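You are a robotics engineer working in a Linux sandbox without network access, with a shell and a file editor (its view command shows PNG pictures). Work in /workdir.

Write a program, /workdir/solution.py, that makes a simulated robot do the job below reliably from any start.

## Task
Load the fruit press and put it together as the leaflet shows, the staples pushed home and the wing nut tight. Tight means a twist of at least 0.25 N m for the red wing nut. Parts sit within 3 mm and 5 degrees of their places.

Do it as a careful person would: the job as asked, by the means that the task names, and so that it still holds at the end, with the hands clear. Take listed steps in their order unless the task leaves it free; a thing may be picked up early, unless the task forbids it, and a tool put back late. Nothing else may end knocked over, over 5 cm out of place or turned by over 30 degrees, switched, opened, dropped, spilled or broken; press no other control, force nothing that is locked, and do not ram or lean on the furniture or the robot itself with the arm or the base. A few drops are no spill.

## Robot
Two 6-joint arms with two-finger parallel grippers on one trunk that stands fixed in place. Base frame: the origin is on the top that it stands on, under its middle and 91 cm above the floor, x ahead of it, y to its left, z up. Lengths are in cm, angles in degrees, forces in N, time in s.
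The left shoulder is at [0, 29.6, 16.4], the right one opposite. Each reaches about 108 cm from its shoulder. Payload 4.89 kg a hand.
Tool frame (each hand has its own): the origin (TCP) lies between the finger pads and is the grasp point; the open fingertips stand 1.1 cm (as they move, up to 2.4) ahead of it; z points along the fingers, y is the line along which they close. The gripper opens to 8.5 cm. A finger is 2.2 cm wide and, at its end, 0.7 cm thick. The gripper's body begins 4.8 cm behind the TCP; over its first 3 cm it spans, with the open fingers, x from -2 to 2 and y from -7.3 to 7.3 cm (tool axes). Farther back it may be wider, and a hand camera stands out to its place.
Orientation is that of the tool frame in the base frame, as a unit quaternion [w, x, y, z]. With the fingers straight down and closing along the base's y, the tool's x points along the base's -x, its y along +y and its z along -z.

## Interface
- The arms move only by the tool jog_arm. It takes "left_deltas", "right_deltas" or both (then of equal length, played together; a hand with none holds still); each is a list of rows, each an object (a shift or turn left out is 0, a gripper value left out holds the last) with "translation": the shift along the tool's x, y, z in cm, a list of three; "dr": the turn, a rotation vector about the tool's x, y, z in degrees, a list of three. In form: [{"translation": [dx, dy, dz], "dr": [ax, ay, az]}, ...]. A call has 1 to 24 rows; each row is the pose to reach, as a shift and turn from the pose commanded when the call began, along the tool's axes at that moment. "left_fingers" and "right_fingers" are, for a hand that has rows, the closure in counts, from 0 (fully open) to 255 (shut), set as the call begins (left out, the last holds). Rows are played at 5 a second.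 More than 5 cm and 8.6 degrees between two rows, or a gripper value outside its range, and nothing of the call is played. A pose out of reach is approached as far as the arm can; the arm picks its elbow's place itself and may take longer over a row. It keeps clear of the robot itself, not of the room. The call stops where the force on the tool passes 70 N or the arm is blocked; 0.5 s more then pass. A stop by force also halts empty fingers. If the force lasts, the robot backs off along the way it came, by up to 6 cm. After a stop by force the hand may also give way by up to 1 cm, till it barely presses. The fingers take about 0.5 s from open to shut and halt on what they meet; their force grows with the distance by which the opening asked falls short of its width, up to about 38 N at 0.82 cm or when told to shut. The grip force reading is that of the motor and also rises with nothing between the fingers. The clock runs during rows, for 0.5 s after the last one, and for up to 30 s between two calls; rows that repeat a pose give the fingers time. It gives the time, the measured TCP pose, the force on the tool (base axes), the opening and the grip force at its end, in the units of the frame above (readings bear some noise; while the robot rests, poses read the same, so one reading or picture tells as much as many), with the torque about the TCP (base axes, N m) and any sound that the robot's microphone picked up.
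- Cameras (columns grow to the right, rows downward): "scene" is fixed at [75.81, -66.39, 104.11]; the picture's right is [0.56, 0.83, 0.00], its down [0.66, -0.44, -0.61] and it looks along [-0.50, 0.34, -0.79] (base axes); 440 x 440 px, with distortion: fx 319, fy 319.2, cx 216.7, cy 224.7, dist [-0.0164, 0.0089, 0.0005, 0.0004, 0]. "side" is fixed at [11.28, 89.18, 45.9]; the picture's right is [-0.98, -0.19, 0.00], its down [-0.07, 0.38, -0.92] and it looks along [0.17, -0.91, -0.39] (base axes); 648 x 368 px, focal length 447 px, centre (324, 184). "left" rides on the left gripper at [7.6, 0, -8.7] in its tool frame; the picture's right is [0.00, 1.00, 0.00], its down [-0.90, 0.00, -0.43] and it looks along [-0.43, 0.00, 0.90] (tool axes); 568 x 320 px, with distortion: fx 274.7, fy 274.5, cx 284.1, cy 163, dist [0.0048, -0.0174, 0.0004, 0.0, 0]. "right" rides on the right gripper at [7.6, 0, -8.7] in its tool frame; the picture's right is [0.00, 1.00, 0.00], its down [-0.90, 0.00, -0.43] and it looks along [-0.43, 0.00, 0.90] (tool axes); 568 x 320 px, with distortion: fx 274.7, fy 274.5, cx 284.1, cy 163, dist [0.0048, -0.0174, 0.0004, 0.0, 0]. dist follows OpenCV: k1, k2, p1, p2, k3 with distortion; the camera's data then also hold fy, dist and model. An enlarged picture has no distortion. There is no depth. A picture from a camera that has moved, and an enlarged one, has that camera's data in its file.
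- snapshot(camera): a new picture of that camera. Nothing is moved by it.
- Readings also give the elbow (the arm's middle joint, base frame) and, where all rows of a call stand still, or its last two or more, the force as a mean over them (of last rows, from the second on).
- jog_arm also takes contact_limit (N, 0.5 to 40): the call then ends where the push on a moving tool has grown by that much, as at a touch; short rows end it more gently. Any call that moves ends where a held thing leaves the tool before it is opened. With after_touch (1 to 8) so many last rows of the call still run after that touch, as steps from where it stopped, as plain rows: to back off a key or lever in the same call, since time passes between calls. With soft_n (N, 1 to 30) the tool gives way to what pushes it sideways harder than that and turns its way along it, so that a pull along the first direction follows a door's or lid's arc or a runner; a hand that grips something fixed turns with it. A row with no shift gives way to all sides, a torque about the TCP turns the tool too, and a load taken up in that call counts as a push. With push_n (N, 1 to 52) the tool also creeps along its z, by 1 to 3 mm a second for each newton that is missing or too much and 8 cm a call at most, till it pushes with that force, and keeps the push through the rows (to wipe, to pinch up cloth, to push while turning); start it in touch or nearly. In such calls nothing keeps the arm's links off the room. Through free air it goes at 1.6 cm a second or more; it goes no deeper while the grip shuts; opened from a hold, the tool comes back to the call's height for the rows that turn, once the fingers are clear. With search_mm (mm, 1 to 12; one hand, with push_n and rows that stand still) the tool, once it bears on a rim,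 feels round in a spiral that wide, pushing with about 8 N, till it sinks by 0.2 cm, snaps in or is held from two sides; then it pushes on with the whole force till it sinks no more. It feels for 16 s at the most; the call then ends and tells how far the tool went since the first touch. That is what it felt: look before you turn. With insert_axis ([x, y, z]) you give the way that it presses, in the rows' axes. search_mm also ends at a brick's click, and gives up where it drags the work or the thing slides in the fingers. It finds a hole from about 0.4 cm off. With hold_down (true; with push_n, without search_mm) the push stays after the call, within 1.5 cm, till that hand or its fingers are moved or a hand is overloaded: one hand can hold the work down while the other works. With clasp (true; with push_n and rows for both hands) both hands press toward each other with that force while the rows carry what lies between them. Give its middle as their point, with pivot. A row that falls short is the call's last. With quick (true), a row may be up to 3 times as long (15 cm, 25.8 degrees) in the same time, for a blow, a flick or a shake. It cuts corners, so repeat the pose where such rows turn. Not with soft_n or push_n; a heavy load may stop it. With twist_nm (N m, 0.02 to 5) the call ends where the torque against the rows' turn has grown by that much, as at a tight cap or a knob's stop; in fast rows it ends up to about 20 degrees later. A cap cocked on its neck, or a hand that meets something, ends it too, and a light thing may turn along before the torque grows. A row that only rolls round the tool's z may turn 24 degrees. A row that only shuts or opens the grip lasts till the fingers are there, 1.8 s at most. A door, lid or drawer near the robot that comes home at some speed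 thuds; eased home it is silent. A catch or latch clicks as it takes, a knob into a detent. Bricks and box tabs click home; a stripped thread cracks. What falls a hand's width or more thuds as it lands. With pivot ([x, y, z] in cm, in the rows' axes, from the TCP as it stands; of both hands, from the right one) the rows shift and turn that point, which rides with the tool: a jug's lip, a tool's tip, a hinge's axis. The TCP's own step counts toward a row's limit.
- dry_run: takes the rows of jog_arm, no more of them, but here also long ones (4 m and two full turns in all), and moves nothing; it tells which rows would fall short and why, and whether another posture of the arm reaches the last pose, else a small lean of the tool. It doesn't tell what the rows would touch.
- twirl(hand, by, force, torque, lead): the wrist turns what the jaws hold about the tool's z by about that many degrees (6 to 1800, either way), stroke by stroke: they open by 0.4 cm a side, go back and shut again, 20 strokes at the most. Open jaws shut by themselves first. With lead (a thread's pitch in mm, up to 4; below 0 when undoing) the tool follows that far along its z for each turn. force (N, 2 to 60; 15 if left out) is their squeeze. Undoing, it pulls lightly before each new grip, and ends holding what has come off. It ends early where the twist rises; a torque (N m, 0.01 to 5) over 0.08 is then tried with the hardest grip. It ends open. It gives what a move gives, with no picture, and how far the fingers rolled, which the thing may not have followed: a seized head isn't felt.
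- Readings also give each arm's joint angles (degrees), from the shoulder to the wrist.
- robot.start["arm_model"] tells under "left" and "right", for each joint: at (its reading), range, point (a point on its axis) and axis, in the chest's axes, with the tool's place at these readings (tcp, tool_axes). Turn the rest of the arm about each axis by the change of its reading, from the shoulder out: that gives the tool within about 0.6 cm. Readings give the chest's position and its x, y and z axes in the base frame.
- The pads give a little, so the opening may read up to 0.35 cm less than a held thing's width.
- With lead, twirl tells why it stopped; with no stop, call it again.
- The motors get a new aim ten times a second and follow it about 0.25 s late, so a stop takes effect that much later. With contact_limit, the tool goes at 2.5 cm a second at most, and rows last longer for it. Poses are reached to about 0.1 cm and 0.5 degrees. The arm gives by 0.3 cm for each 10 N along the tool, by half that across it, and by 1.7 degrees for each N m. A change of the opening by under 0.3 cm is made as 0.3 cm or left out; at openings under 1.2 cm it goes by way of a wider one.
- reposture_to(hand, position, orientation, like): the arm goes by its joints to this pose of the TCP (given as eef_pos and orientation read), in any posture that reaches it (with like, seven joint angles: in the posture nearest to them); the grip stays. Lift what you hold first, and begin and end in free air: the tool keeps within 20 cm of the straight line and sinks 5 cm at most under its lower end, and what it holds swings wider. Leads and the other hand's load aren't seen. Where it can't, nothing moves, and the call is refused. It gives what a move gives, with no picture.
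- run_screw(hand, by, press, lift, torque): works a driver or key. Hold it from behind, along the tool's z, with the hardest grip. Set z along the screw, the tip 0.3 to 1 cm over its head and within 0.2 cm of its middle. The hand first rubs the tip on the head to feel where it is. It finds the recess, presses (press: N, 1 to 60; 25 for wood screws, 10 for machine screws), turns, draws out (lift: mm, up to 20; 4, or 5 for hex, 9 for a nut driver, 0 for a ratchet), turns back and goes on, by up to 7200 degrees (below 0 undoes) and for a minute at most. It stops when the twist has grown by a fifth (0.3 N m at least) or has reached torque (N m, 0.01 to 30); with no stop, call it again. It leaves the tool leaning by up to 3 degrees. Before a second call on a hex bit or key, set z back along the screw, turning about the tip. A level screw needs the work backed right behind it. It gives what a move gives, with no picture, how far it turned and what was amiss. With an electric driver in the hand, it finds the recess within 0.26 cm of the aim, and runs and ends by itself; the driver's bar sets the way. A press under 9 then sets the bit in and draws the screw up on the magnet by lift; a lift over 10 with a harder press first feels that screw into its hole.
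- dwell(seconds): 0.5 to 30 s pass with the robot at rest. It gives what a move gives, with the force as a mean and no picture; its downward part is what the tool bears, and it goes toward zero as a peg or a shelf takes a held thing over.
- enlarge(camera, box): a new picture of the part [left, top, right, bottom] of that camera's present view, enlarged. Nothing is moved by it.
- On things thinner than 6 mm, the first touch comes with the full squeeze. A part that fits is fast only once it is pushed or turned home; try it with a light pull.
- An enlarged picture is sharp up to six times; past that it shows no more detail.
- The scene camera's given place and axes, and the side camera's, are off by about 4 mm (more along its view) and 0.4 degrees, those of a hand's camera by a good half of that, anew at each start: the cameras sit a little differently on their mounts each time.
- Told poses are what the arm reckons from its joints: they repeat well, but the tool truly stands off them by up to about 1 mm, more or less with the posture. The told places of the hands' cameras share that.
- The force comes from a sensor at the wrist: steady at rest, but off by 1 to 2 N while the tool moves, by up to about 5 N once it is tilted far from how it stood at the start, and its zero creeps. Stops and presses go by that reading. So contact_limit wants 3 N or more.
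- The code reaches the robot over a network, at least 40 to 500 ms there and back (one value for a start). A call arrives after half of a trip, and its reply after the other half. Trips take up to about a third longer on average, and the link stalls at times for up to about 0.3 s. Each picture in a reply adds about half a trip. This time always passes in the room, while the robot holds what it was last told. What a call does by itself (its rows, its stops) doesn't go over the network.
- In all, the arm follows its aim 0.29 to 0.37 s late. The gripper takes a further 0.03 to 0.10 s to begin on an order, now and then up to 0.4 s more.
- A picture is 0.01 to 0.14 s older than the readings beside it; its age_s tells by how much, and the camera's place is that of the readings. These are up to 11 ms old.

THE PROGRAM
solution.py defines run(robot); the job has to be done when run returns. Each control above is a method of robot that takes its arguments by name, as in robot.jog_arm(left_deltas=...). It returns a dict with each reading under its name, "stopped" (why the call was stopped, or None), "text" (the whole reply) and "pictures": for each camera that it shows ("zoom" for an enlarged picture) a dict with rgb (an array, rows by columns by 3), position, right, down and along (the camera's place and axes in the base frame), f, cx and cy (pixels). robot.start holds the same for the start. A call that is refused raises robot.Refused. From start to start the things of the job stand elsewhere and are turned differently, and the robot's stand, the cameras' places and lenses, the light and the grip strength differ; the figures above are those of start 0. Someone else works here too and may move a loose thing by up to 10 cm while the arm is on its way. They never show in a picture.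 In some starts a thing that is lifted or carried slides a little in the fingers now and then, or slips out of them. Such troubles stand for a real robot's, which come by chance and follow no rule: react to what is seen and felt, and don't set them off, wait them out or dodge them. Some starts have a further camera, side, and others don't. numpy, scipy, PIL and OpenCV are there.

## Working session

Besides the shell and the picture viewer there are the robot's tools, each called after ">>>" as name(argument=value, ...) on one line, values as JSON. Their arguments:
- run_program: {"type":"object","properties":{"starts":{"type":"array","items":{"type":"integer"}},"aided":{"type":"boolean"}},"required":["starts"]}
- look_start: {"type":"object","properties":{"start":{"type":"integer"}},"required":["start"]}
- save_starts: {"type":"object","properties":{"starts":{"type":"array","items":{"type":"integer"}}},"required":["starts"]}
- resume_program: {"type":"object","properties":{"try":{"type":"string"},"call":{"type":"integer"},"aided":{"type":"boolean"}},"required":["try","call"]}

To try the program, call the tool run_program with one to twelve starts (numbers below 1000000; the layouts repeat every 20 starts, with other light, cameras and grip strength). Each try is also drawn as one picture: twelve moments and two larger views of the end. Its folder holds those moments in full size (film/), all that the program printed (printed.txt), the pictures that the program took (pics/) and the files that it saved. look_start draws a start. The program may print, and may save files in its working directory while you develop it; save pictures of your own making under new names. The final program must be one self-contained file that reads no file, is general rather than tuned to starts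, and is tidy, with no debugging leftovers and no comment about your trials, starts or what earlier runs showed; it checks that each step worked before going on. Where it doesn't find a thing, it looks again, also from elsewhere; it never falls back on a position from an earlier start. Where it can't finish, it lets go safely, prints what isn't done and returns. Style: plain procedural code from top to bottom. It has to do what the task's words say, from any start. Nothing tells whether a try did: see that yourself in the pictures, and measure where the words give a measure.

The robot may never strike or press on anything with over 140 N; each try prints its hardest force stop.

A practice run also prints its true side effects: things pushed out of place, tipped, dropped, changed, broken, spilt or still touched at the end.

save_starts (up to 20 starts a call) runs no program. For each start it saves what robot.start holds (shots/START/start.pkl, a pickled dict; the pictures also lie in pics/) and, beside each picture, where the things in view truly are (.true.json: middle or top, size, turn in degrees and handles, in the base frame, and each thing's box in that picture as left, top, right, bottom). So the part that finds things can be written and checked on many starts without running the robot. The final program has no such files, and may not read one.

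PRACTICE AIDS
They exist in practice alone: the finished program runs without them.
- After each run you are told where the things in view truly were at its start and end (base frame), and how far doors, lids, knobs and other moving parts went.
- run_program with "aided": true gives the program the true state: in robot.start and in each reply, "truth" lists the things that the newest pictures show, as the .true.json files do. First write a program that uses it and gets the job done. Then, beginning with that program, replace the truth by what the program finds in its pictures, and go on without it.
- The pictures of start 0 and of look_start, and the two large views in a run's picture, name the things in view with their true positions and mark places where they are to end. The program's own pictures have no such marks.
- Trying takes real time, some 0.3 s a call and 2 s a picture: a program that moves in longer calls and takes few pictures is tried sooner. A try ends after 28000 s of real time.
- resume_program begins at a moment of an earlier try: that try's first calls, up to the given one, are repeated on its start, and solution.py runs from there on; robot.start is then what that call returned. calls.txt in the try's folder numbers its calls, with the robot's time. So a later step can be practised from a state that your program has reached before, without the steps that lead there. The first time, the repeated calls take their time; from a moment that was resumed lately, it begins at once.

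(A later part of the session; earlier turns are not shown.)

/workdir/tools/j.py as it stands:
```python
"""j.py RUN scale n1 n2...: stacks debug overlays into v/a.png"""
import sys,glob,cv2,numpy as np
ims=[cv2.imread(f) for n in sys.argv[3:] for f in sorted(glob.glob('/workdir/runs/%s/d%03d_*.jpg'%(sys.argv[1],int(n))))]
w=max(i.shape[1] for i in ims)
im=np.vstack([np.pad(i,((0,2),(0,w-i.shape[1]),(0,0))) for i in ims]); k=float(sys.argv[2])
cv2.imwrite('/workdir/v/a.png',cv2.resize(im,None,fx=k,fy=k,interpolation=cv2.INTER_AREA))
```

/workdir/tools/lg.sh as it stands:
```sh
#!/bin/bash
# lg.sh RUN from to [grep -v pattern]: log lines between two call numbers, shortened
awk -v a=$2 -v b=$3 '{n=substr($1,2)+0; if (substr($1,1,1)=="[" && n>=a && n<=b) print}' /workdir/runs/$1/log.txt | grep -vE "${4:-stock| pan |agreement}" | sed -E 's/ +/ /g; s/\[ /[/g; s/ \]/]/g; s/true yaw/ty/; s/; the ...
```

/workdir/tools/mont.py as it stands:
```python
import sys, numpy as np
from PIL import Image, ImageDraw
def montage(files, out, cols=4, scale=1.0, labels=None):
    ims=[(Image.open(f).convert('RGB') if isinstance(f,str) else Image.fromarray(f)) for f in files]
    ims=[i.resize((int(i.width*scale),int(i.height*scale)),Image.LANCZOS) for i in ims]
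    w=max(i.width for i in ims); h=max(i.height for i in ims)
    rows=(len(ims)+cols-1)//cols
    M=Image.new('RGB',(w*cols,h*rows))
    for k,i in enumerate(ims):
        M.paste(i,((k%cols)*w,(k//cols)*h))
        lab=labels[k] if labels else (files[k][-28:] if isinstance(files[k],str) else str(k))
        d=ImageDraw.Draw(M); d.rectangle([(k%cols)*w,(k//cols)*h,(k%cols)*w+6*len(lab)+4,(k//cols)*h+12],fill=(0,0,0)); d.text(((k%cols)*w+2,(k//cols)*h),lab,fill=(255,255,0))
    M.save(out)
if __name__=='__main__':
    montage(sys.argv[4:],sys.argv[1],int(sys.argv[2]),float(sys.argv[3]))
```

```bash
cd /workdir; for r in 106 115 117 119; do echo "== $r"; grep -nE "DROP|PRINT|fall|examine staple|stock staple|passing|barred|SHORT|take staple" runs/022_start$r/log.txt | sed -E 's/ +/ /g' | cut -c1-190 | head -32; done
```

```text
== 106
1:[2 2s] SHORT left row 13 (row 13: the arm would meet the robot's body; short by 2.1 cm and 5.0 degrees) [ -41.2 -53.5 122.9 71.5 91.4 -121.8] [-60. -19.9 100. 80.1 90. -30. ] room -1.1 ['r
2:[19 33s] SHORT right row 13 (row 13: the arm would meet the robot's body; short by 1.0 cm and 4.0 degrees) [ -49.8 -52.5 121.8 70.9 91.8 -116.7] [-60. -19.7 99.8 79.8 90. -30. ] room -0.5 
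10:[34 58s] stock staple 1 0.30 [19.95 38.99 4.06] yaw 95.3 tilt 3.5 | err [-0.05 -0.11 0.06] true yaw -86 tilt 0
11:[34 58s] stock staple 2 0.21 [19.62 44. 4.15] yaw 93.2 tilt 2.5 | err [-0.08 -0.1 0.15] true yaw -86 tilt 0
27:[65 155s] stock staple 1 0.27 [19.94 38.99 4.22] yaw 95.2 tilt 2.7 | err [-0.06 -0.11 0.22] true yaw -86 tilt 0
28:[65 155s] stock staple 2 0.19 [19.65 43.98 4.28] yaw 93.6 tilt 4.7 | err [-0.05 -0.12 0.28] true yaw -86 tilt 0
43:[104 256s] stock staple 1 0.27 [19.91 38.99 4.24] yaw 95.7 tilt 3.3 | err [-0.09 -0.11 0.24] true yaw -86 tilt 0
44:[104 256s] stock staple 2 0.26 [19.47 43.98 4.23] yaw 94.9 tilt 1.7 | err [-0.23 -0.12 0.23] true yaw -86 tilt 0
59:[119 315s] PRINT drops [('bag', 1), ('staple', 0), ('moon', 0), ('block', 0)]
75:[162 395s] DROP bag 2 [ 2.23 -3.68 -0. ]
77:[165 400s] PRINT the held thing left the tool
78:[165 400s] fall bag 2 [36.79 -0.06 6.77] yaw -90.1 tilt 0.3 | err [ 0.19 0.34 -0.83] true yaw -90 tilt 10
87:[203 468s] stock staple 1 0.28 [19.89 38.99 4.21] yaw -83.9 tilt 3.3 | err [-0.11 -0.11 0.21] true yaw -86 tilt 0
88:[203 468s] stock staple 2 0.27 [19.47 43.98 4.21] yaw 94.9 tilt 1.5 | err [-0.23 -0.12 0.21] true yaw -86 tilt 0
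144:[353 766s] examine staple 1 2 0.81 [20.06 39.02 4. ] yaw -86.7 tilt 1.2 | err [ 0.06 -0.08 -0. ] true yaw -86 tilt 0
145:[360 785s] take staple 1 right 160 tip [ 0. -0.13 3.83] no 6 tilt 14 open 2.8 room 2.3 slant 0
149:[371 808s] DROP staple 1 [-1.17 3.25 -0. ]
151:[374 812s] PRINT the held thing left the tool
152:[374 812s] fall staple 1 [30.02 14.77 2.48] yaw 89.6 tilt 0.3 | err [ 15.42 -15.23 1.38] true yaw -8 tilt 90
153:[375 812s] SHORT left row 12 (row 12: the arm would meet the other arm; short by 1.4 cm and 1.0 degrees) [-81.7 -18.9 93.4 74.5 90.3 -40.8] [ 60.3 12.8 89.1 109.6 102.9 60. ] room 2.7 ['
154:[377 818s] SHORT left row 1 (row 1: the arm would meet the other arm; short by 1.4 cm and 1.0 degrees) [-82.4 -19.1 94.3 74.9 89.5 -41.8] [ 60.3 12.8 89.1 109.5 102.9 60. ] room 2.6 ['su
155:[379 820s] SHORT left row 1 (row 1: the arm would meet the other arm; short by 1.7 cm and 2.0 degrees) [-82.3 -19.2 93.8 74.5 90.2 -41.8] [ 60.3 12.8 89.1 109.5 102.9 60. ] room 2.6 ['su
157:[380 823s] PRINT the left arm fell short
169:[416 890s] stock staple 1 0.23 [14.78 29.98 1.01] yaw -80.0 tilt 83.1 | err [ 0.18 -0.02 -0.09] true yaw -8 tilt 90
170:[416 890s] stock staple 2 0.19 [19.76 44.06 4.19] yaw 92.0 tilt 4.1 | err [ 0.06 -0.04 0.19] true yaw -86 tilt 0
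180:[438 966s] examine staple 1 2 0.75 [14.66 29.91 1.06] yaw -75.9 tilt 88.3 | err [ 0.06 -0.09 -0.04] true yaw -8 tilt 90
182:[438 966s] PRINT there is no way to take the staple 1
183:[442 973s] SHORT left row 13 (row 13: the arm would meet the robot's body; short by 1.0 cm and 4.0 degrees) [ -49.8 -52.7 122. 71.2 91.7 -116.8] [-60.1 -19.9 99.9 79.9 89.8 -30.2] room -
184:[459 1004s] SHORT right row 13 (row 13: the arm would meet the robot's body; short by 1.1 cm and 5.0 degrees) [ -50.3 -52.8 122. 71.2 91.4 -117.1] [-60. -19.7 99.8 79.8 90. -30.1] room -
196:[474 1029s] stock staple 1 0.26 [14.63 29.93 1.23] yaw -74.6 tilt 91.9 | err [ 0.03 -0.07 0.13] true yaw -8 tilt 90
197:[474 1029s] stock staple 2 0.19 [19.62 43.98 4.27] yaw 92.3 tilt 5.2 | err [-0.08 -0.12 0.27] true yaw -86 tilt 0
207:[500 1114s] examine staple 2 2 0.81 [19.73 44.07 3.96] yaw 93.0 tilt 2.1 | err [ 0.03 -0.03 -0.04] true yaw -86 tilt 0
== 115
1:[2 2s] SHORT left row 16 (row 16: the arm would meet the robot's body; short by 3.2 cm and 6.0 degrees) [ -40.2 -52.8 122. 71.2 91.8 -121.9] [-59.9 -20. 100. 79.9 90.1 -30.1] room -0.6 ['r
2:[21 40s] SHORT right row 13 (row 13: the arm would meet the robot's body; short by 1.0 cm and 4.0 degrees) [ -49.4 -52.6 122.1 71.4 91.8 -116.1] [-59.8 -19.8 99.9 80. 90.3 -29.8] room -0.6
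10:[36 68s] stock staple 1 0.40 [26.08 38.54 3.97] yaw 91.7 tilt 2.6 | err [-0.02 0.04 -0.03] true yaw -88 tilt 0
11:[36 68s] stock staple 2 0.40 [26.22 33.55 3.96] yaw 92.5 tilt 0.6 | err [-0.08 0.05 -0.04] true yaw -88 tilt 0
28:[64 166s] stock staple 1 0.41 [26.04 38.47 4.09] yaw 92.5 tilt 1.7 | err [-0.06 -0.03 0.09] true yaw -88 tilt 0
29:[64 166s] stock staple 2 0.41 [26.25 33.5 4.08] yaw 92.5 tilt 1.0 | err [-0.05 -0. 0.08] true yaw -88 tilt 0
44:[84 245s] PRINT drops [('half', 1), ('staple', 0), ('block', 0), ('nut', 0)]
90:[224 529s] PRINT the left hand was stopped lifting the half 2
91:[224 529s] fall half 2 [49.87 32.77 5.06] yaw -149.9 tilt 6.3 | err [ 0.57 -2.83 -0.14] true yaw -150 tilt 8
102:[261 605s] stock staple 1 0.41 [26.25 33.54 4.06] yaw 93.0 tilt 1.6 | err [-0.05 0.04 0.06] true yaw -88 tilt 0
103:[261 605s] stock staple 2 0.41 [26.06 38.47 4.08] yaw 93.2 tilt 0.6 | err [-0.04 -0.03 0.08] true yaw -88 tilt 0
117:[290 704s] DROP half 2 [ 2.27 3.85 -0. ]
119:[293 709s] PRINT the held thing left the tool
120:[293 709s] fall half 2 [34.61 2.29 13.22] yaw 89.6 tilt 0.2 | err [-5.09 3.79 4.92] true yaw -90 tilt 0
131:[327 779s] stock staple 1 0.30 [26.25 33.47 4.13] yaw 91.7 tilt 0.8 | err [-0.05 -0.03 0.13] true yaw -88 tilt 0
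132:[327 779s] stock staple 2 0.27 [26.04 38.46 4.15] yaw -87.6 tilt 1.6 | err [-0.06 -0.04 0.15] true yaw -88 tilt 0
143:[348 856s] passing half 2 left 154 (128, array([48.21, 20.53, 25.08]), array([-0.24, -0.95, 0.19]), array([ 0.54, 0.67, -0.5 ]))
148:[359 882s] passing half 2 left 154 (128, array([48.21, 20.53, 25.08]), array([-0.24, -0.95, 0.19]), array([ 0.54, 0.67, -0.5 ]))
163:[414 1004s] examine staple 1 2 0.81 [26.26 33.48 4.03] yaw 93.1 tilt 0.1 | err [-0.04 -0.02 0.03] true yaw -88 tilt 0
164:[423 1028s] take staple 1 right 160 tip [0. 0. 3.55] no 8 tilt 0 open 2.8 room 3.0 slant 0
168:[434 1053s] DROP staple 1 [-0.22 0.95 -0. ]
170:[437 1058s] PRINT the held thing left the tool
171:[437 1058s] fall staple 1 [36.06 -8.82 13.41] yaw -90.2 tilt 0.1 | err [-1.34 -4.52 2.71] true yaw -111 tilt 82
172:[445 1076s] SHORT left row 13 (row 13: the arm would meet the robot's body; short by 0.9 cm and 4.0 degrees) [ -50.2 -52.9 122. 70.8 91.3 -117.7] [-59.8 -20. 100. 80. 90.3 -30.1] room -0
173:[464 1113s] SHORT right row 13 (row 13: the arm would meet the robot's body; short by 1.0 cm and 4.0 degrees) [ -49.2 -52.4 122.1 71.4 91.9 -115.9] [-59.9 -19.7 99.7 79.7 90.2 -29.7] roo
185:[479 1142s] stock staple 1 0.38 [37.36 -4.25 10.7 ] yaw 93.0 tilt 83.9 | err [-0.04 0.05 -0. ] true yaw -111 tilt 82
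186:[479 1142s] stock staple 2 0.33 [26.04 38.47 4.13] yaw -87.4 tilt 1.0 | err [-0.06 -0.03 0.13] true yaw -88 tilt 0
196:[503 1225s] examine staple 1 2 0.72 [37.35 -4.28 10.64] yaw 93.2 tilt 82.8 | err [-0.05 0.02 -0.06] true yaw -111 tilt 82
198:[503 1225s] PRINT there is no way to take the staple 1
204:[542 1305s] stock staple 1 0.72 [37.35 -4.28 10.64] yaw 93.2 tilt 82.8 | err [-0.05 0.02 -0.06] true yaw -111 tilt 82
211:[542 1305s] stock staple 2 0.42 [26.05 38.5 4.07] yaw 93.6 tilt 0.5 | err [-0.05 -0. 0.07] true yaw -88 tilt 0
221:[565 1387s] examine staple 1 2 0.72 [37.34 -4.27 10.61] yaw 93.2 tilt 82.9 | err [-0.06 0.03 -0.09] true yaw -111 tilt 82
== 117
1:[2 2s] SHORT left row 15 (row 15: the arm would meet the robot's body; short by 0.6 cm and 1.0 degrees) [ -41.3 -52.8 122. 71.3 91.6 -123.1] [-59.9 -20. 100.1 80.1 90.1 -30.1] room -0.7 ['
2:[19 32s] SHORT right row 13 (row 13: the arm would meet the robot's body; short by 0.9 cm and 4.0 degrees) [ -49.6 -52.8 122. 71.2 91.7 -116.9] [-60.2 -20. 100. 79.6 89.9 -29.8] room -0.6 
10:[34 57s] stock staple 1 0.38 [24.34 33.99 3.95] yaw -83.4 tilt 2.0 | err [ 0.04 -0.01 -0.05] true yaw -84 tilt 0
11:[34 57s] stock staple 2 0.36 [24.86 29.01 3.97] yaw -84.5 tilt 1.9 | err [ 0.06 0.01 -0.03] true yaw -84 tilt 0
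28:[62 146s] stock staple 1 0.38 [24.35 33.98 3.98] yaw -83.5 tilt 1.9 | err [ 0.05 -0.02 -0.02] true yaw -84 tilt 0
29:[62 146s] stock staple 2 0.34 [24.87 29.01 4. ] yaw -84.4 tilt 1.8 | err [ 0.07 0.01 -0. ] true yaw -84 tilt 0
44:[81 215s] PRINT drops [('bag', 0), ('staple', 0), ('block', 0), ('plate', 0)]
45:[83 223s] DROP bag 1 [ 4.53 -7.64 -0. ]
47:[86 228s] PRINT the held thing left the tool
48:[86 228s] fall bag 1 [ 33.99 -10.99 7.83] yaw 90.8 tilt 0.4 | err [ 1.99 -1.09 0.33] true yaw 64 tilt 12
56:[124 294s] stock staple 1 0.43 [24.84 28.97 3.98] yaw -84.7 tilt 0.6 | err [ 0.04 -0.03 -0.02] true yaw -84 tilt 0
57:[124 294s] stock staple 2 0.42 [24.33 34.01 3.95] yaw -84.1 tilt 1.9 | err [ 0.03 0.01 -0.05] true yaw -84 tilt 0
114:[275 598s] PRINT the half 2 has been moved
125:[307 657s] stock staple 1 0.39 [24.86 29.03 4.02] yaw 94.8 tilt 2.1 | err [0.06 0.03 0.02] true yaw -84 tilt 0
126:[307 657s] stock staple 2 0.33 [24.37 33.98 4.01] yaw -84.8 tilt 3.2 | err [ 0.07 -0.02 0.01] true yaw -84 tilt 0
150:[370 799s] examine staple 1 2 0.78 [24.83 28.97 3.98] yaw 96.7 tilt 0.5 | err [ 0.03 -0.03 -0.02] true yaw -84 tilt 0
151:[379 819s] take staple 1 right 160 tip [0. 0. 3.55] no 8 tilt 0 open 2.8 room 3.0 slant 0
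155:[390 840s] DROP staple 1 [-1.33 6.71 -0. ]
157:[393 845s] PRINT the held thing left the tool
158:[393 845s] fall staple 1 [31.7 -5.03 11.36] yaw -89.4 tilt 0.1 | err [-3.2 -0.03 0.36] true yaw 91 tilt 90
159:[401 861s] SHORT left row 13 (row 13: the arm would meet the robot's body; short by 1.1 cm and 5.0 degrees) [ -51.1 -52.9 121.9 70.7 91.1 -117.9] [-59.7 -19.9 100. 80.2 90.4 -30. ] room 
160:[418 890s] SHORT right row 13 (row 13: the arm would meet the robot's body; short by 1.0 cm and 4.0 degrees) [ -49.4 -52.5 121.9 71.2 91.7 -116. ] [-60. -19.9 99.9 79.9 89.9 -29.9] room 
172:[433 915s] stock staple 1 0.38 [24.36 33.97 3.99] yaw -83.4 tilt 1.8 | err [ 0.06 -0.03 -0.01] true yaw -84 tilt 0
173:[433 915s] stock staple 2 0.22 [ 36.25 -36.15 2.85] yaw -97.0 tilt 82.6 | err [ 1.35 -31.15 -8.15] true yaw 91 tilt 90
183:[457 993s] examine staple 1 2 0.78 [24.37 33.97 4.03] yaw -83.2 tilt 0.6 | err [ 0.07 -0.03 0.03] true yaw -84 tilt 0
184:[459 998s] take staple 1 left 60 tip [ 0. -0.13 3.83] no 6 tilt 15 open 2.8 room 3.0 slant 0
199:[503 1075s] examine staple 2 2 0.53 [ 37.99 -35.73 4.57] yaw -95.8 tilt 85.3 | err [ 4.99 -24.13 -7.13] true yaw -90 tilt 0
201:[503 1075s] PRINT there is no way to take the staple 2
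207:[540 1142s] stock staple 1 0.81 [ 32.91 -11.65 11.61] yaw -90.1 tilt 3.2 | err [-0.09 -0.05 -0.09] true yaw -90 tilt 0
214:[540 1142s] stock staple 2 0.28 [34.95 -4.91 11.16] yaw 90.2 tilt 89.6 | err [0.05 0.09 0.16] true yaw 91 tilt 90
222:[558 1205s] examine staple 2 2 0.68 [34.89 -5.01 10.97] yaw 89.4 tilt 89.4 | err [-0.01 -0.01 -0.03] true yaw 91 tilt 90
224:[558 1205s] PRINT there is no way to take the staple 2
== 119
1:[2 3s] SHORT left row 12 (row 12: the arm would meet the robot's body; short by 2.7 cm and 7.0 degrees) [ -41.4 -52.9 122.6 71.8 91.6 -121. ] [-60. -19.9 100. 80. 90. -30.1] room -0.8 ['ru
2:[21 36s] SHORT right row 13 (row 13: the arm would meet the robot's body; short by 1.1 cm and 5.0 degrees) [ -49.2 -52.4 122. 71.6 91.7 -115.2] [-60. -20. 100.1 80.1 89.9 -29.8] room -0.5 
10:[36 62s] stock staple 1 0.28 [25.34 40.27 4. ] yaw 92.3 tilt 3.3 | err [-0.26 0.07 -0. ] true yaw -89 tilt 0
26:[67 158s] stock staple 1 0.20 [25.39 40.24 4.2 ] yaw 91.4 tilt 3.4 | err [-0.21 0.04 0.2 ] true yaw -89 tilt 0
27:[67 158s] stock staple 2 0.13 [ 34.41 -26.69 4.04] yaw 81.7 tilt 26.2 | err [ 8.81 -66.89 0.04] true yaw -89 tilt 0
42:[108 262s] stock staple 1 0.25 [25.33 40.24 4.14] yaw -85.3 tilt 4.9 | err [-0.27 0.04 0.14] true yaw -89 tilt 0
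43:[108 262s] stock staple 2 0.24 [25.53 45.37 3.92] yaw 91.6 tilt 3.0 | err [ 0.03 0.17 -0.08] true yaw -89 tilt 0
57:[124 324s] PRINT drops [('bag', 1), ('half', 0), ('staple', 1), ('plate', 0)]
73:[174 419s] DROP bag 2 [ 0.61 -5.04 -0. ]
75:[177 424s] PRINT the held thing left the tool
76:[177 424s] fall bag 2 [32.96 -0.51 7.92] yaw 93.0 tilt 0.3 | err [ 0.76 -2.01 0.92] true yaw 92 tilt 4
85:[213 490s] stock staple 1 0.25 [25.35 40.24 4.14] yaw -85.3 tilt 3.9 | err [-0.25 0.04 0.14] true yaw -89 tilt 0
86:[213 490s] stock staple 2 0.25 [25.43 45.35 3.94] yaw 94.4 tilt 4.8 | err [-0.07 0.15 -0.06] true yaw -89 tilt 0
102:[245 581s] stock staple 1 0.31 [25.61 45.47 3.89] yaw 89.2 tilt 7.7 | err [ 0.11 0.27 -0.11] true yaw -89 tilt 0
103:[245 581s] stock staple 2 0.22 [25.56 40.23 4.27] yaw 88.0 tilt 6.6 | err [-0.04 0.03 0.27] true yaw -89 tilt 0
119:[282 682s] PRINT the bag 2 has turned too far in the fingers
145:[352 821s] DROP half 1 [-0.81 5.27 -0. ]
147:[355 826s] PRINT the held thing left the tool
148:[355 826s] fall half 1 [38.68 10.12 13.27] yaw -87.1 tilt 0.2 | err [-7.82 -6.68 8.47] true yaw -46 tilt 170
149:[357 831s] SHORT left row 13 (row 13: the arm would meet the robot's body; short by 1.1 cm and 5.0 degrees) [ -49.5 -52.5 122.1 71.5 91.7 -116. ] [-59.9 -19.8 99.9 79.8 90.2 -29.9] room 
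150:[374 862s] SHORT right row 13 (row 13: the arm would meet the robot's body; short by 1.1 cm and 5.0 degrees) [ -49.6 -52.6 122.2 71.7 91.6 -115.9] [-60. -19.8 99.9 79.9 89.9 -30.2] room 
160:[389 888s] stock staple 1 0.22 [25.66 45.21 4.12] yaw 91.5 tilt 9.0 | err [0.16 0.01 0.12] true yaw -89 tilt 0
161:[389 888s] stock staple 2 0.20 [25.35 40.23 4.16] yaw 93.7 tilt 1.3 | err [-0.25 0.03 0.16] true yaw -89 tilt 0
176:[425 983s] stock staple 1 0.26 [25.48 45.42 3.9 ] yaw 91.8 tilt 4.4 | err [-0.02 0.22 -0.1 ] true yaw -89 tilt 0
177:[425 983s] stock staple 2 0.25 [25.27 40.26 4.15] yaw 95.0 tilt 6.3 | err [-0.33 0.06 0.15] true yaw -89 tilt 0
190:[445 1048s] passing half 1 left 195 (129, array([48.21, 20.53, 25.08]), array([-0.24, -0.95, 0.19]), array([ 0.54, 0.67, -0.5 ]))
195:[456 1072s] passing half 1 left 195 (129, array([48.21, 20.53, 25.08]), array([-0.24, -0.95, 0.18]), array([ 0.54, 0.67, -0.5 ]))
209:[499 1148s] PRINT a half is not to be seen
220:[541 1227s] stock staple 1 0.28 [25.5 45.51 3.87] yaw 91.0 tilt 6.3 | err [ 0. 0.31 -0.13] true yaw -89 tilt 0
221:[541 1227s] stock staple 2 0.23 [25.33 40.26 4.17] yaw -85.1 tilt 6.2 | err [-0.27 0.06 0.17] true yaw -89 tilt 0
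245:[606 1381s] examine staple 1 2 0.79 [25.5 45.29 3.87] yaw 89.0 tilt 1.1 | err [ 0. 0.09 -0.13] true yaw -89 tilt 0
246:[609 1391s] take staple 1 left 60 tip [0. 0.21 4.01] no 13 tilt 24 open 2.8 room 3.0 slant 0
```

```bash
cd /workdir && cat tools/dev.py tools/t_fallen.py; ls runs/022_start115 | grep -E "state|ex_staple|examine" | tr '\n' ' '; python3 - <<'E'
import cv2,glob,numpy as np
fs=[glob.glob('runs/022_start115/d503_ex*')[0],glob.glob('runs/022_start106/d438_ex*')[0],glob.glob('runs/022_start117/d558_ex*')[0]]
cv2.imwrite('v/a.png',np.vstack([cv2.imread(f) for f in fs]))
E
```

```text
import glob, json, pickle, sys, time, os
sys.path.insert(0,'/workdir/tools')
from mont import montage
for _f in sorted(glob.glob('/workdir/src/[0-9]*.py')):
    exec(compile(open(_f).read(), _f, 'exec'))
np.set_printoptions(precision=2, suppress=True, linewidth=170)
KIND={'fruit press pan':'pan','press basket half':'half','basket staple':'staple','apple pulp bag':'bag','half moon board':'moon','pressing block':'block','pressure plate':'plate','brass thrust washer':'washer','red wing nut':'nut','fruit press leaflet':'leaflet'}
def truth(i):
    seen={}
    for f in glob.glob(f'/workdir/shots/{i%20}/pics/*.true.json'):
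        for t in json.load(open(f))['things']:
            if t['name'] in KIND: seen[(t['name'],tuple(t['centre']))]=dict(t,kind=KIND[t['name']])
    return list(seen.values())
def true_pose(t):
    R=turn(z=t['yaw']); m=SHAPES[t['kind']]['middle'] if t['kind']!='pan' else np.array([0,-1.25,9.5])
    return shift(*t['centre'])@R@shift(*-m)
def load(path,hand=None):
    z=pickle.load(open(path,'rb'))
    return view_of(z,hand or ('left' if 'left' in os.path.basename(path) else 'right'))
def overlay(view,items,k=2,gam=0.7,blockers=(),crop=None):
    im=cv2.resize((255*(view['rgb']/255.)**gam).astype(np.uint8),None,fx=k,fy=k,interpolation=cv2.INTER_CUBIC)
    allp=[]
    for shape,pose in items:
        e=visible_edges(shape,pose,view,blockers)
        px=(projected(view,moved(pose,e[:,:3]))[0]+0.5)*k-0.5; allp.append(px)
        for p in px: cv2.circle(im,(int(p[0]*16),int(p[1]*16)),14,(0,255,255),-1,cv2.LINE_AA,4)
    if crop and len(np.vstack(allp)):
        p=np.vstack(allp); lo=np.maximum(p.min(0)-crop,0).astype(int); hi=(p.max(0)+crop).astype(int); im=im[lo[1]:hi[1],lo[0]:hi[0]]
    return im[::-1,::-1].copy()
SHOULDER.update(left=np.array([6,42,16.4]),right=np.array([6,-42,16.4]))
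def free_mask(view):
    free=np.ones(view['rgb'].shape[:2],np.float32)
    tool=view['told']@inv(CAMERA)
    g=gripper_shape(OPEN); pts=g['edges'][:,:3]
    for planes in g['solids'][3:-1]:
        p=pts[np.abs(depth_outside(planes,pts))<0.02]
        if len(p): cv2.fillConvexPoly(free,cv2.convexHull(projected(view,moved(tool,p))[0].astype(np.int32)),0)
    return cv2.erode(free,np.ones((9,9)))
def survey_views(s):
    V=[load(f'runs/006_start{s}/{h}{j}.pkl') for h in ('left','right') for j in range(5)]
    for v in V: v['free']=free_mask(v)
    return V,[load(f'runs/006_start{s}/{h}{j}_pan.pkl') for h in ('left','right') for j in (1,2,4)]
STARTS=[0,1,3,4,5,6,8,9,10,12,13,14]
def revive(v):
    rgb=v['rgb'] if v['rgb'].ndim==3 else cv2.imdecode(v['rgb'],1)
    return {**v,'rgb':rgb,'slopes':{},**({'free':np.float32(v['free'])} if 'free' in v else {})}
def undump(f):
    d=pickle.load(open(f,'rb')); d['views']=[revive(v) for v in d['views']]
    for G,k in ((THINGS,'things'),(HELD,'held'),(MOUNT,'mount'),(READING,'reading')): G.clear(); G.update(d[k])
    return d
def err(T,kind,pose):
    c=moved(pose,SHAPES[kind]['middle'] if kind!='pan' else (0,-1.25,9.5))
    L=[x for x in T if KIND.get(x['name'])==kind]
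    if not L: return np.full(3,np.nan),None
    x=min(L,key=lambda x:norm(c-x['centre'])); return c-x['centre'],x
"""t_fallen.py rests | first count kinds...: plans for parts that have fallen into any stable rest"""
exec(open('/workdir/tools/t_cover.py').read().split("def scene(")[0])
def rests_of(K):
    c='/tmp/rests_%s.pkl'%K
    if os.path.exists(c): return pickle.load(open(c,'rb'))
    shape=SHAPES[K]; P=shape['edges'][:,:3]; dice=np.random.default_rng(0)
    Q=dice.uniform(P.min(0),P.max(0),(200000,3)); inside=np.any([depth_outside(s,Q)<0 for s in shape['solids']],0)
    if K in('plate','washer','nut'): inside&=norm(Q[:,:2],axis=1)>0.85
    com=Q[inside].mean(0); com[np.abs(com)<0.03]=0; P=P-com; out=[]
    for d in unit(dice.normal(size=(300,3))):
        for s in [0.12]*40+[0.04]*20+[0.01]*10+[0.003]*10:
            D=unit(np.vstack([d,d+dice.normal(size=(30,3))*s])); d=D[(D@P.T).max(1).argmin()]
        key=np.array([abs(d[0]),d[1] if K in('bag','half','moon') else abs(d[1]),abs(d[2]) if K in('bag','washer','block') else d[2]])
        if K in('plate','washer'): key=np.array([0,norm(key[:2]),key[2]])
        for o in out:
            if norm(o[0]-key)<0.15: o[2]+=1; break
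        else: out.append([key,d,1])
    out=sorted([(n/300,d) for k,d,n in out if n>2],key=lambda o:-o[0]); pickle.dump(out,open(c,'wb')); return out
def scene(seed,kinds):
    dice=np.random.default_rng(seed)
    T=pickle.load(open(STOCKS[dice.integers(len(STOCKS))],'rb')); THINGS.clear(); THINGS.update(T); READING.update(tried=[],barred=[],time=0)
    K=kinds[seed%len(kinds)]; pan=THINGS['pan']['pose']; R=rests_of(K); r=seed//len(kinds)%len(R)
    for kind in TASK:
        names=[n for n in THINGS if THINGS[n]['kind']==kind]
        if kind==K: break
        for i,n in enumerate(names): THINGS[n].update(pose=pan@TASK[kind][0][i],seat=i)
    name=names[0]; shape=SHAPES[K]; THINGS.pop('holder of '+name,None)
    if len(names)>1 and dice.random()<0.5: THINGS[names[1]].update(pose=pan@TASK[K][0][0],seat=0)
    boards=[(SHAPES['board'],t['pose']) for t in THINGS.values() if t['kind']=='board']
    rest=frame(Rotation.align_vectors([[0,0,-1]],[R[r][1]])[0].as_matrix())
    while True:
        c=dice.uniform((12,-48),(54,48))
        if min(norm(c-s[:2]) for s in SHOULDER.values())<14: continue
        p=shift(*c)@turn(z=dice.uniform(0,360))@rest@shift(*-shape['middle']); pts=moved(p,shape['edges'][:,:3]); floor=np.zeros(len(pts))
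        for s,b in boards: floor[depth_outside(s['solids'][0][:-2],moved(inv(b),pts))<0]=BOARD_TOP
        if floor.min()!=floor.max(): continue
        pose=shift(z=(floor-pts[:,2]).max())@p
        gap=distance_between(shape,pose,[(s,q) for s,q in obstacles(name) if s is not SHAPES['board']],9)
        if gap>1.0: break
    THINGS[name]['pose']=pose
    return name,gap,r
def one(a):
    name,gap,r=scene(*a); how,seat,goal,dt,move=plan(name); p=THINGS[name]['pose']
    return how.split('(')[0],r,'%d %s rest %d %s yaw %.0f tilt %.0f gap %.1f %s %.0fs'%(a[0],name,r,middle_of(name),yaw_of(p),tilt_of(p),gap,how,dt)
if __name__=='__main__':
    import collections
    if sys.argv[1]=='rests':
        for K in TASK: print(K,' | '.join('%d: %.2f %s'%(i,p,d) for i,(p,d) in enumerate(rests_of(K))))
        sys.exit()
    kinds=sys.argv[3:]; C=collections.defaultdict(str)
    seeds=[int(x) for x in sys.argv[1].split(',')] if ',' in sys.argv[1] else range(int(sys.argv[1]),int(sys.argv[1])+int(sys.argv[2]))
    with Pool(2) as p:
        for how,r,text in p.imap(one,[(s,kinds) for s in seeds]):
            C[text.split()[1],r]+=(how or '.')[0]
            if how=='NONE' and os.environ.get('V') or ',' in sys.argv[1]: print(text,flush=True)
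    for k in sorted(C): print(k,C[k])
d414_ex_staple1.jpg d503_ex_staple1.jpg d565_ex_staple1.jpg d622_ex_staple1.jpg d684_ex_staple1.jpg d744_ex_staple1.jpg d803_ex_staple1.jpg d865_ex_staple1.jpg d925_ex_staple1.jpg f072_examine.pkl f120_examine.pkl f167_examine.pkl f213_examine.pkl f277_examine.pkl f348_examine.pkl f414_examine.pkl f503_examine.pkl f565_examine.pkl f622_examine.pkl f684_examine.pkl f744_examine.pkl f803_examine.pkl f865_examine.pkl f925_examine.pkl state110.pkl state158.pkl state205.pkl state269.pkl state340.pkl state406.pkl state498.pkl state558.pkl state617.pkl state64.pkl state677.pkl state737.pkl state796.pkl state858.pkl state918.pkl 
```

View /workdir/v/a.png

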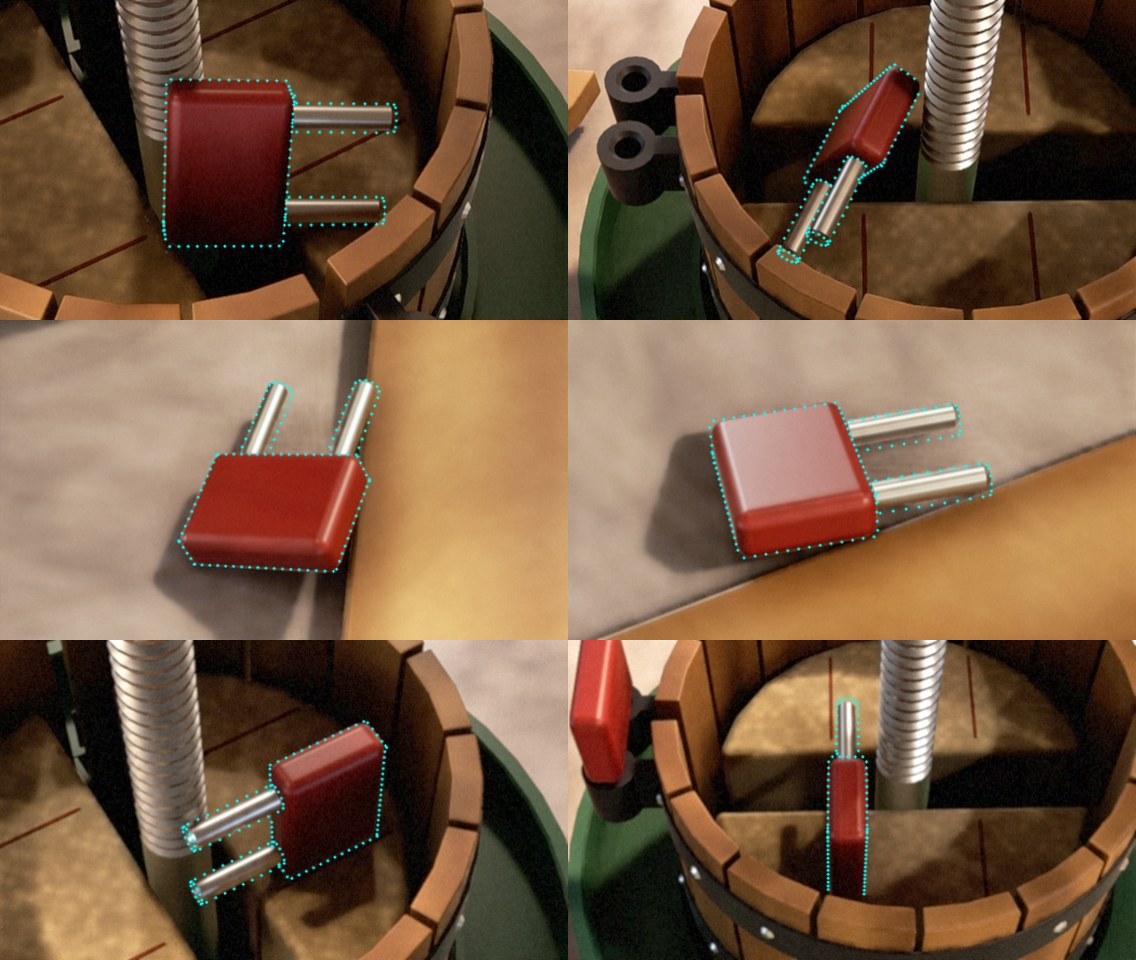

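```bash
cd /workdir && for f in runs/0{13,14,15,16,17,18,19,20,21,22}_*/log.txt; do awk -v f=$f '/DROP/{d=NR} / take /{t=$0} /STOP.*(left the|held)/{s=$0} /\] fall /{ if (NR-d>4) {print f, $0} }' $f; done | sed -E 's/ +/ /g; s/runs.//; s/.log.txt//' | cut -c1-170; echo; grep -lE "slipped out|left the tool" runs/0{13,14,15,16,17,18,19,20,21}_*/printed.txt | wc -l; ls -d runs/0{13,14,15,16,17,18,19,20,21}_* | wc -l
```

```text
013_start45 [226 578s] fall half 1 [32.55 28.46 6.68] yaw -121.3 tilt 15.8 | err [0.95 4.66 1.68] true yaw -161 tilt 92
013_start47 [655 1272s] fall nut [ 33.31 -35.1 2.43] yaw -0.4 tilt 0.2 | err [ 0.41 1. -0.27] true yaw -5 tilt 0
013_start47 [716 1420s] fall nut [ 37.17 -23.15 2.55] yaw -97.7 tilt 0.4 | err [ 0.07 3.05 -0.15] true yaw 66 tilt 0
016_start45 [654 1492s] fall nut [ 39.02 -11.95 2.44] yaw 22.5 tilt 0.2 | err [ 1.92 7.95 -0.26] true yaw 9 tilt 0
016_start46 [307 665s] fall staple 2 [19.64 44.04 5.9 ] yaw -87.2 tilt 0.7 | err [-0.16 -0.06 1.9 ] true yaw -86 tilt 0
016_start70 [320 698s] fall staple 2 [22.31 39.49 5.63] yaw 99.4 tilt 0.7 | err [-0.39 -0.11 1.63] true yaw -80 tilt 0
020_start44 [739 1498s] fall nut [ 32.33 -33.95 2.42] yaw -1.3 tilt 0.1 | err [-0.17 -0.15 -0.28] true yaw -2 tilt 0
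020_start70 [125 319s] fall bag 2 [ 16.18 -20.81 2.78] yaw -153.6 tilt 0.8 | err [-0.32 0.09 0.18] true yaw -159 tilt 0
020_start70 [524 1162s] fall moon 2 [ 23.15 -41.15 2.32] yaw 59.1 tilt 178.9 | err [ 1.15 -0.15 -0.28] true yaw -116 tilt 0
020_start70 [733 1722s] fall moon 2 [45.89 50.03 2.41] yaw -11.8 tilt 163.3 | err [ -7.91 -32.07 36.41] true yaw 85 tilt 120
021_start27 [417 969s] fall moon 2 [ 23.17 -19.53 2.63] yaw -161.3 tilt 2.7 | err [10.07 0.57 1.33] true yaw -152 tilt 144
021_start27 [814 2102s] fall moon 2 [ 15.83 -23.17 4.09] yaw -41.6 tilt 123.6 | err [13.03 -3.47 2.69] true yaw -113 tilt 0
021_start57 [770 1684s] fall nut [ 35.06 -35.16 2.42] yaw 0.5 tilt 0.3 | err [-0.24 0.64 -0.28] true yaw -1 tilt 0
022_start115 [224 529s] fall half 2 [49.87 32.77 5.06] yaw -149.9 tilt 6.3 | err [ 0.57 -2.83 -0.14] true yaw -150 tilt 8

2
37awk: fatal: cannot open file `runs/014_*/log.txt' for reading: No such file or directory
awk: fatal: cannot open file `runs/015_*/log.txt' for reading: No such file or directory
awk: fatal: cannot open file `runs/017_*/log.txt' for reading: No such file or directory
awk: fatal: cannot open file `runs/019_*/log.txt' for reading: No such file or directory
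```

```bash
cd /workdir && cat tools/t_cover.py; tools/lg.sh 022_start111 800 1100 "stock| pan |SHORT" 210 | head -50
```

```text
"""t_cover.py first count [kinds]: plans for parts put at random places"""
exec(open('/workdir/tools/t_plan.py').read().split("def one(f):\n    stock")[0])
ALL=[t for i in range(20) for t in truth(i)]
STOCKS=sorted(glob.glob('/tmp/stock_*'))
def scene(seed,kinds):
    dice=np.random.default_rng(seed)
    T=pickle.load(open(STOCKS[dice.integers(len(STOCKS))],'rb')); THINGS.clear(); THINGS.update(T); READING.update(tried=[],barred=[],time=0)
    K=kinds[seed%len(kinds)]; pan=THINGS['pan']['pose']
    for kind in TASK:
        names=[n for n in THINGS if THINGS[n]['kind']==kind]
        if kind==K: break
        for i,n in enumerate(names): THINGS[n].update(pose=pan@TASK[kind][0][i],seat=i)
    name=names[0]; shape=SHAPES[K]; P=[t['centre'] for t in ALL if t['kind']==K]
    if len(names)>1 and dice.random()<0.5: THINGS[names[1]].update(pose=pan@TASK[K][0][0],seat=0)
    boards=[(SHAPES['board'],t['pose']) for t in THINGS.values() if t['kind']=='board']
    while True:
        c=np.array(P[dice.integers(len(P))][:2])+dice.normal(size=2)*(3 if K not in('nut',) else 6)
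        rest=turn(x=-90) if K=='half' and dice.random()<0.2 else turn(y=90) if K=='block' and dice.random()<0.15 else turn()
        yaw=dice.uniform(0,360); best=None
        if min(norm(c-s[:2]) for s in SHOULDER.values())<13.5 or c[0]<8: continue
        if seed>=1000 and min(norm(c-s[:2]) for s in SHOULDER.values())>18.5: continue
        for lean in [(0,0)]+[xy for a in (8,16,24) for xy in arc(a,count=8)]:
            p=shift(*c)@turn(*lean)@turn(z=yaw)@rest@shift(*-shape['middle']); pts=moved(p,shape['edges'][:,:3])
            floor=np.zeros(len(pts))
            for s,b in boards: floor[depth_outside(s['solids'][0][:-2],moved(inv(b),pts))<0]=BOARD_TOP
            p=shift(z=(floor-pts[:,2]).max())@p; z=moved(p,shape['middle'])[2]
            if not best or z<best[0]-0.02: best=z,p
        pose=best[1]; others=[(shape_of(n),t['pose']) for n,t in THINGS.items() if n!=name and t['kind']!='board']+[(POLE,np.eye(4))]
        gap=distance_between(shape,pose,others,9); pts=moved(pose,shape['edges'][:,:3])
        if gap>1.0 and distance_between(shape,pose,[(COLLAR,shift(*s[:2])) for s in SHOULDER.values()])>0 and min(norm(pts[:,:2]-s[:2],axis=1).min() for s in SHOULDER.values())>7.7: break
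    THINGS[name]['pose']=pose
    return name,gap
def one(a):
    name,gap=scene(*a); how,seat,goal,dt,move=plan(name); p=THINGS[name]['pose']
    return how.split('(')[0],'%d %s %s yaw %.0f tilt %.0f gap %.1f %s %s %.0fs'%(a[0],name,middle_of(name),yaw_of(p),tilt_of(p),gap,how,'room %.1f'%move.get('room',9) if move else '',dt),move and move.get('room',9)
if __name__=='__main__':
    import collections
    kinds=sys.argv[3:] or ['bag','moon','block','half','plate','moon','block','bag','nut']; C=collections.Counter()
    seeds=[int(x) for x in sys.argv[1].split(',')] if ',' in sys.argv[1] else range(int(sys.argv[1]),int(sys.argv[1])+int(sys.argv[2]))
    with Pool(2) as p:
        for how,text,room in p.imap(one,[(s,kinds) for s in seeds]):
            C[text.split()[1],how]+=1
            if how=='NONE' or room<1.0 or ',' in sys.argv[1]: print(text,flush=True)
    print(sorted(C.items()))
[802 1894s] seat block 1 0.74 ok off [0.1 0.08 0.44 3.72] [2.2 0.1 11.93] [34.01 -1.62 13.12] yaw -94.6 tilt 3.7 | err [0.01 0.08 -0.08] ty -94 tilt 0
[804 1902s] === state block 2
[814 1925s] examine block 2 2 0.71 [22.36 31.19 2.34] yaw 86.5 tilt 176.6 | err [-0.04 0.09 -0.06] ty -81 tilt 0
[816 1931s] take block 2 left 60 tip [-0. -2.3 1.67] no 298 tilt 21 open 4.0 room 3.0 slant 4
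[819 1934s] STOP left the force on the tool changed by as much as F [-0.4, -1.7, 1.9] T [0.11, -0.15, -0.05] gap 4.05
[819 1937s] PRINT the left hand was stopped on its way to the block 2
[863 2060s] seat block 1 0.73 ok off [0.05 0.06 0.03 2.06] [2.36 0.08 11.94] [33.9 -1.64 13.14] yaw -94.2 tilt 2.1 | err [-0.1 0.06 -0.06] ty -94 tilt 0
[863 2060s] === state block 2
[873 2087s] examine block 2 2 0.70 [22.38 31.2 2.37] yaw 99.2 tilt 3.3 | err [-0.02 0.1 -0.03] ty -81 tilt 0
[875 2093s] take block 2 left 60 tip [0. -2.3 0.73] no 58 tilt 20 open 4.0 room 3.0 slant 4
[878 2096s] STOP left the force on the tool changed by as much as F [-0.7, -0.2, 1.0] T [0.03, -0.18, -0.03] gap 4.05
[878 2099s] PRINT the left hand was stopped on its way to the block 2
[928 2229s] seat block 1 0.71 ok off [0.04 0.05 0.25 1.62] [2.35 0.07 11.95] [33.9 -1.65 13.15] yaw -93.9 tilt 1.6 | err [-0.1 0.05 -0.05] ty -94 tilt 0
[928 2229s] === state block 2
[934 2251s] examine block 2 2 0.70 [22.37 31.19 2.38] yaw 99.1 tilt 3.4 | err [-0.03 0.09 -0.02] ty -81 tilt 0
[939 2271s] take block 2 right 160 tip [0. -2.3 0.54] no 56 tilt 11 open 4.0 room 3.0 slant 0
[942 2275s] STOP right the force on the tool changed by as much as F [-0.7, -1.1, 0.0] T [0.09, -0.01, -0.05] gap 4.0
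[942 2278s] PRINT the right hand was stopped on its way to the block 2
[998 2424s] seat block 1 0.73 ok off [0.05 0.05 0.1 2.64] [2.38 0.07 11.95] [33.91 -1.65 13.15] yaw -94.3 tilt 2.6 | err [-0.09 0.05 -0.05] ty -94 tilt 0
[998 2424s] === state block 2
[1006 2449s] examine block 2 2 0.70 [22.39 31.2 2.36] yaw 99.2 tilt 3.0 | err [-0.01 0.1 -0.04] ty -81 tilt 0
[1013 2472s] take block 2 right 160 tip [0. -2.3 0.54] no 57 tilt 11 open 4.0 room 3.0 slant 0
[1016 2475s] STOP right the force on the tool changed by as much as F [-0.5, -1.1, 0.9] T [0.1, -0.01, -0.03] gap 4.05
[1016 2478s] PRINT the right hand was stopped on its way to the block 2
[1062 2613s] seat block 1 0.72 ok off [0.05 0.05 0.06 2.07] [2.36 0.07 11.95] [33.91 -1.65 13.15] yaw -94.1 tilt 2.1 | err [-0.09 0.05 -0.05] ty -94 tilt 0
[1062 2613s] === state block 2
[1070 2637s] examine block 2 2 0.69 [22.36 31.17 2.38] yaw 99.1 tilt 3.6 | err [-0.04 0.07 -0.02] ty -81 tilt 0
[1079 2661s] take block 2 right 160 tip [0. 2.3 0.54] no 29 tilt 10 open 4.0 room 1.5 slant 0
[1083 2671s] closed 2.20
[1084 2671s] held block 2 1 0.63 gap 2.20 slip [0.16 -0.02 0.07] [-0.08 -0.12 0.02] [22.59 31.23 2.28] yaw 99.1 tilt 0.9 | err [0.19 0.03 -0.12] ty -81 tilt 0
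[1088 2679s] held block 2 1 0.68 gap 2.20 slip [0.44 0.02 0.04] [-0.02 -8.08 0.32] [22.58 31.14 11.94] yaw 98.9 tilt 7.9 | err [0.18 0.04 -0.36] ty -81 tilt 1
[1090 2688s] DROP block 2 [-2.06 3.27 -0.]
[1093 2694s] closed 0.00
[1093 2694s] PRINT the held thing left the tool
[1093 2694s] fall block 2 [32.1 6.21 13.39] yaw -93.9 tilt 0.2 | err [-0.4 -0.19 -0.31] ty 85 tilt 0
```

```bash
cd /workdir && python3 tools/j.py 022_start111 1 814 934; tools/lg.sh 022_start111 60 66 "xxx" 150 | grep stock | cut -c1-150
```

```text
(no output)
```

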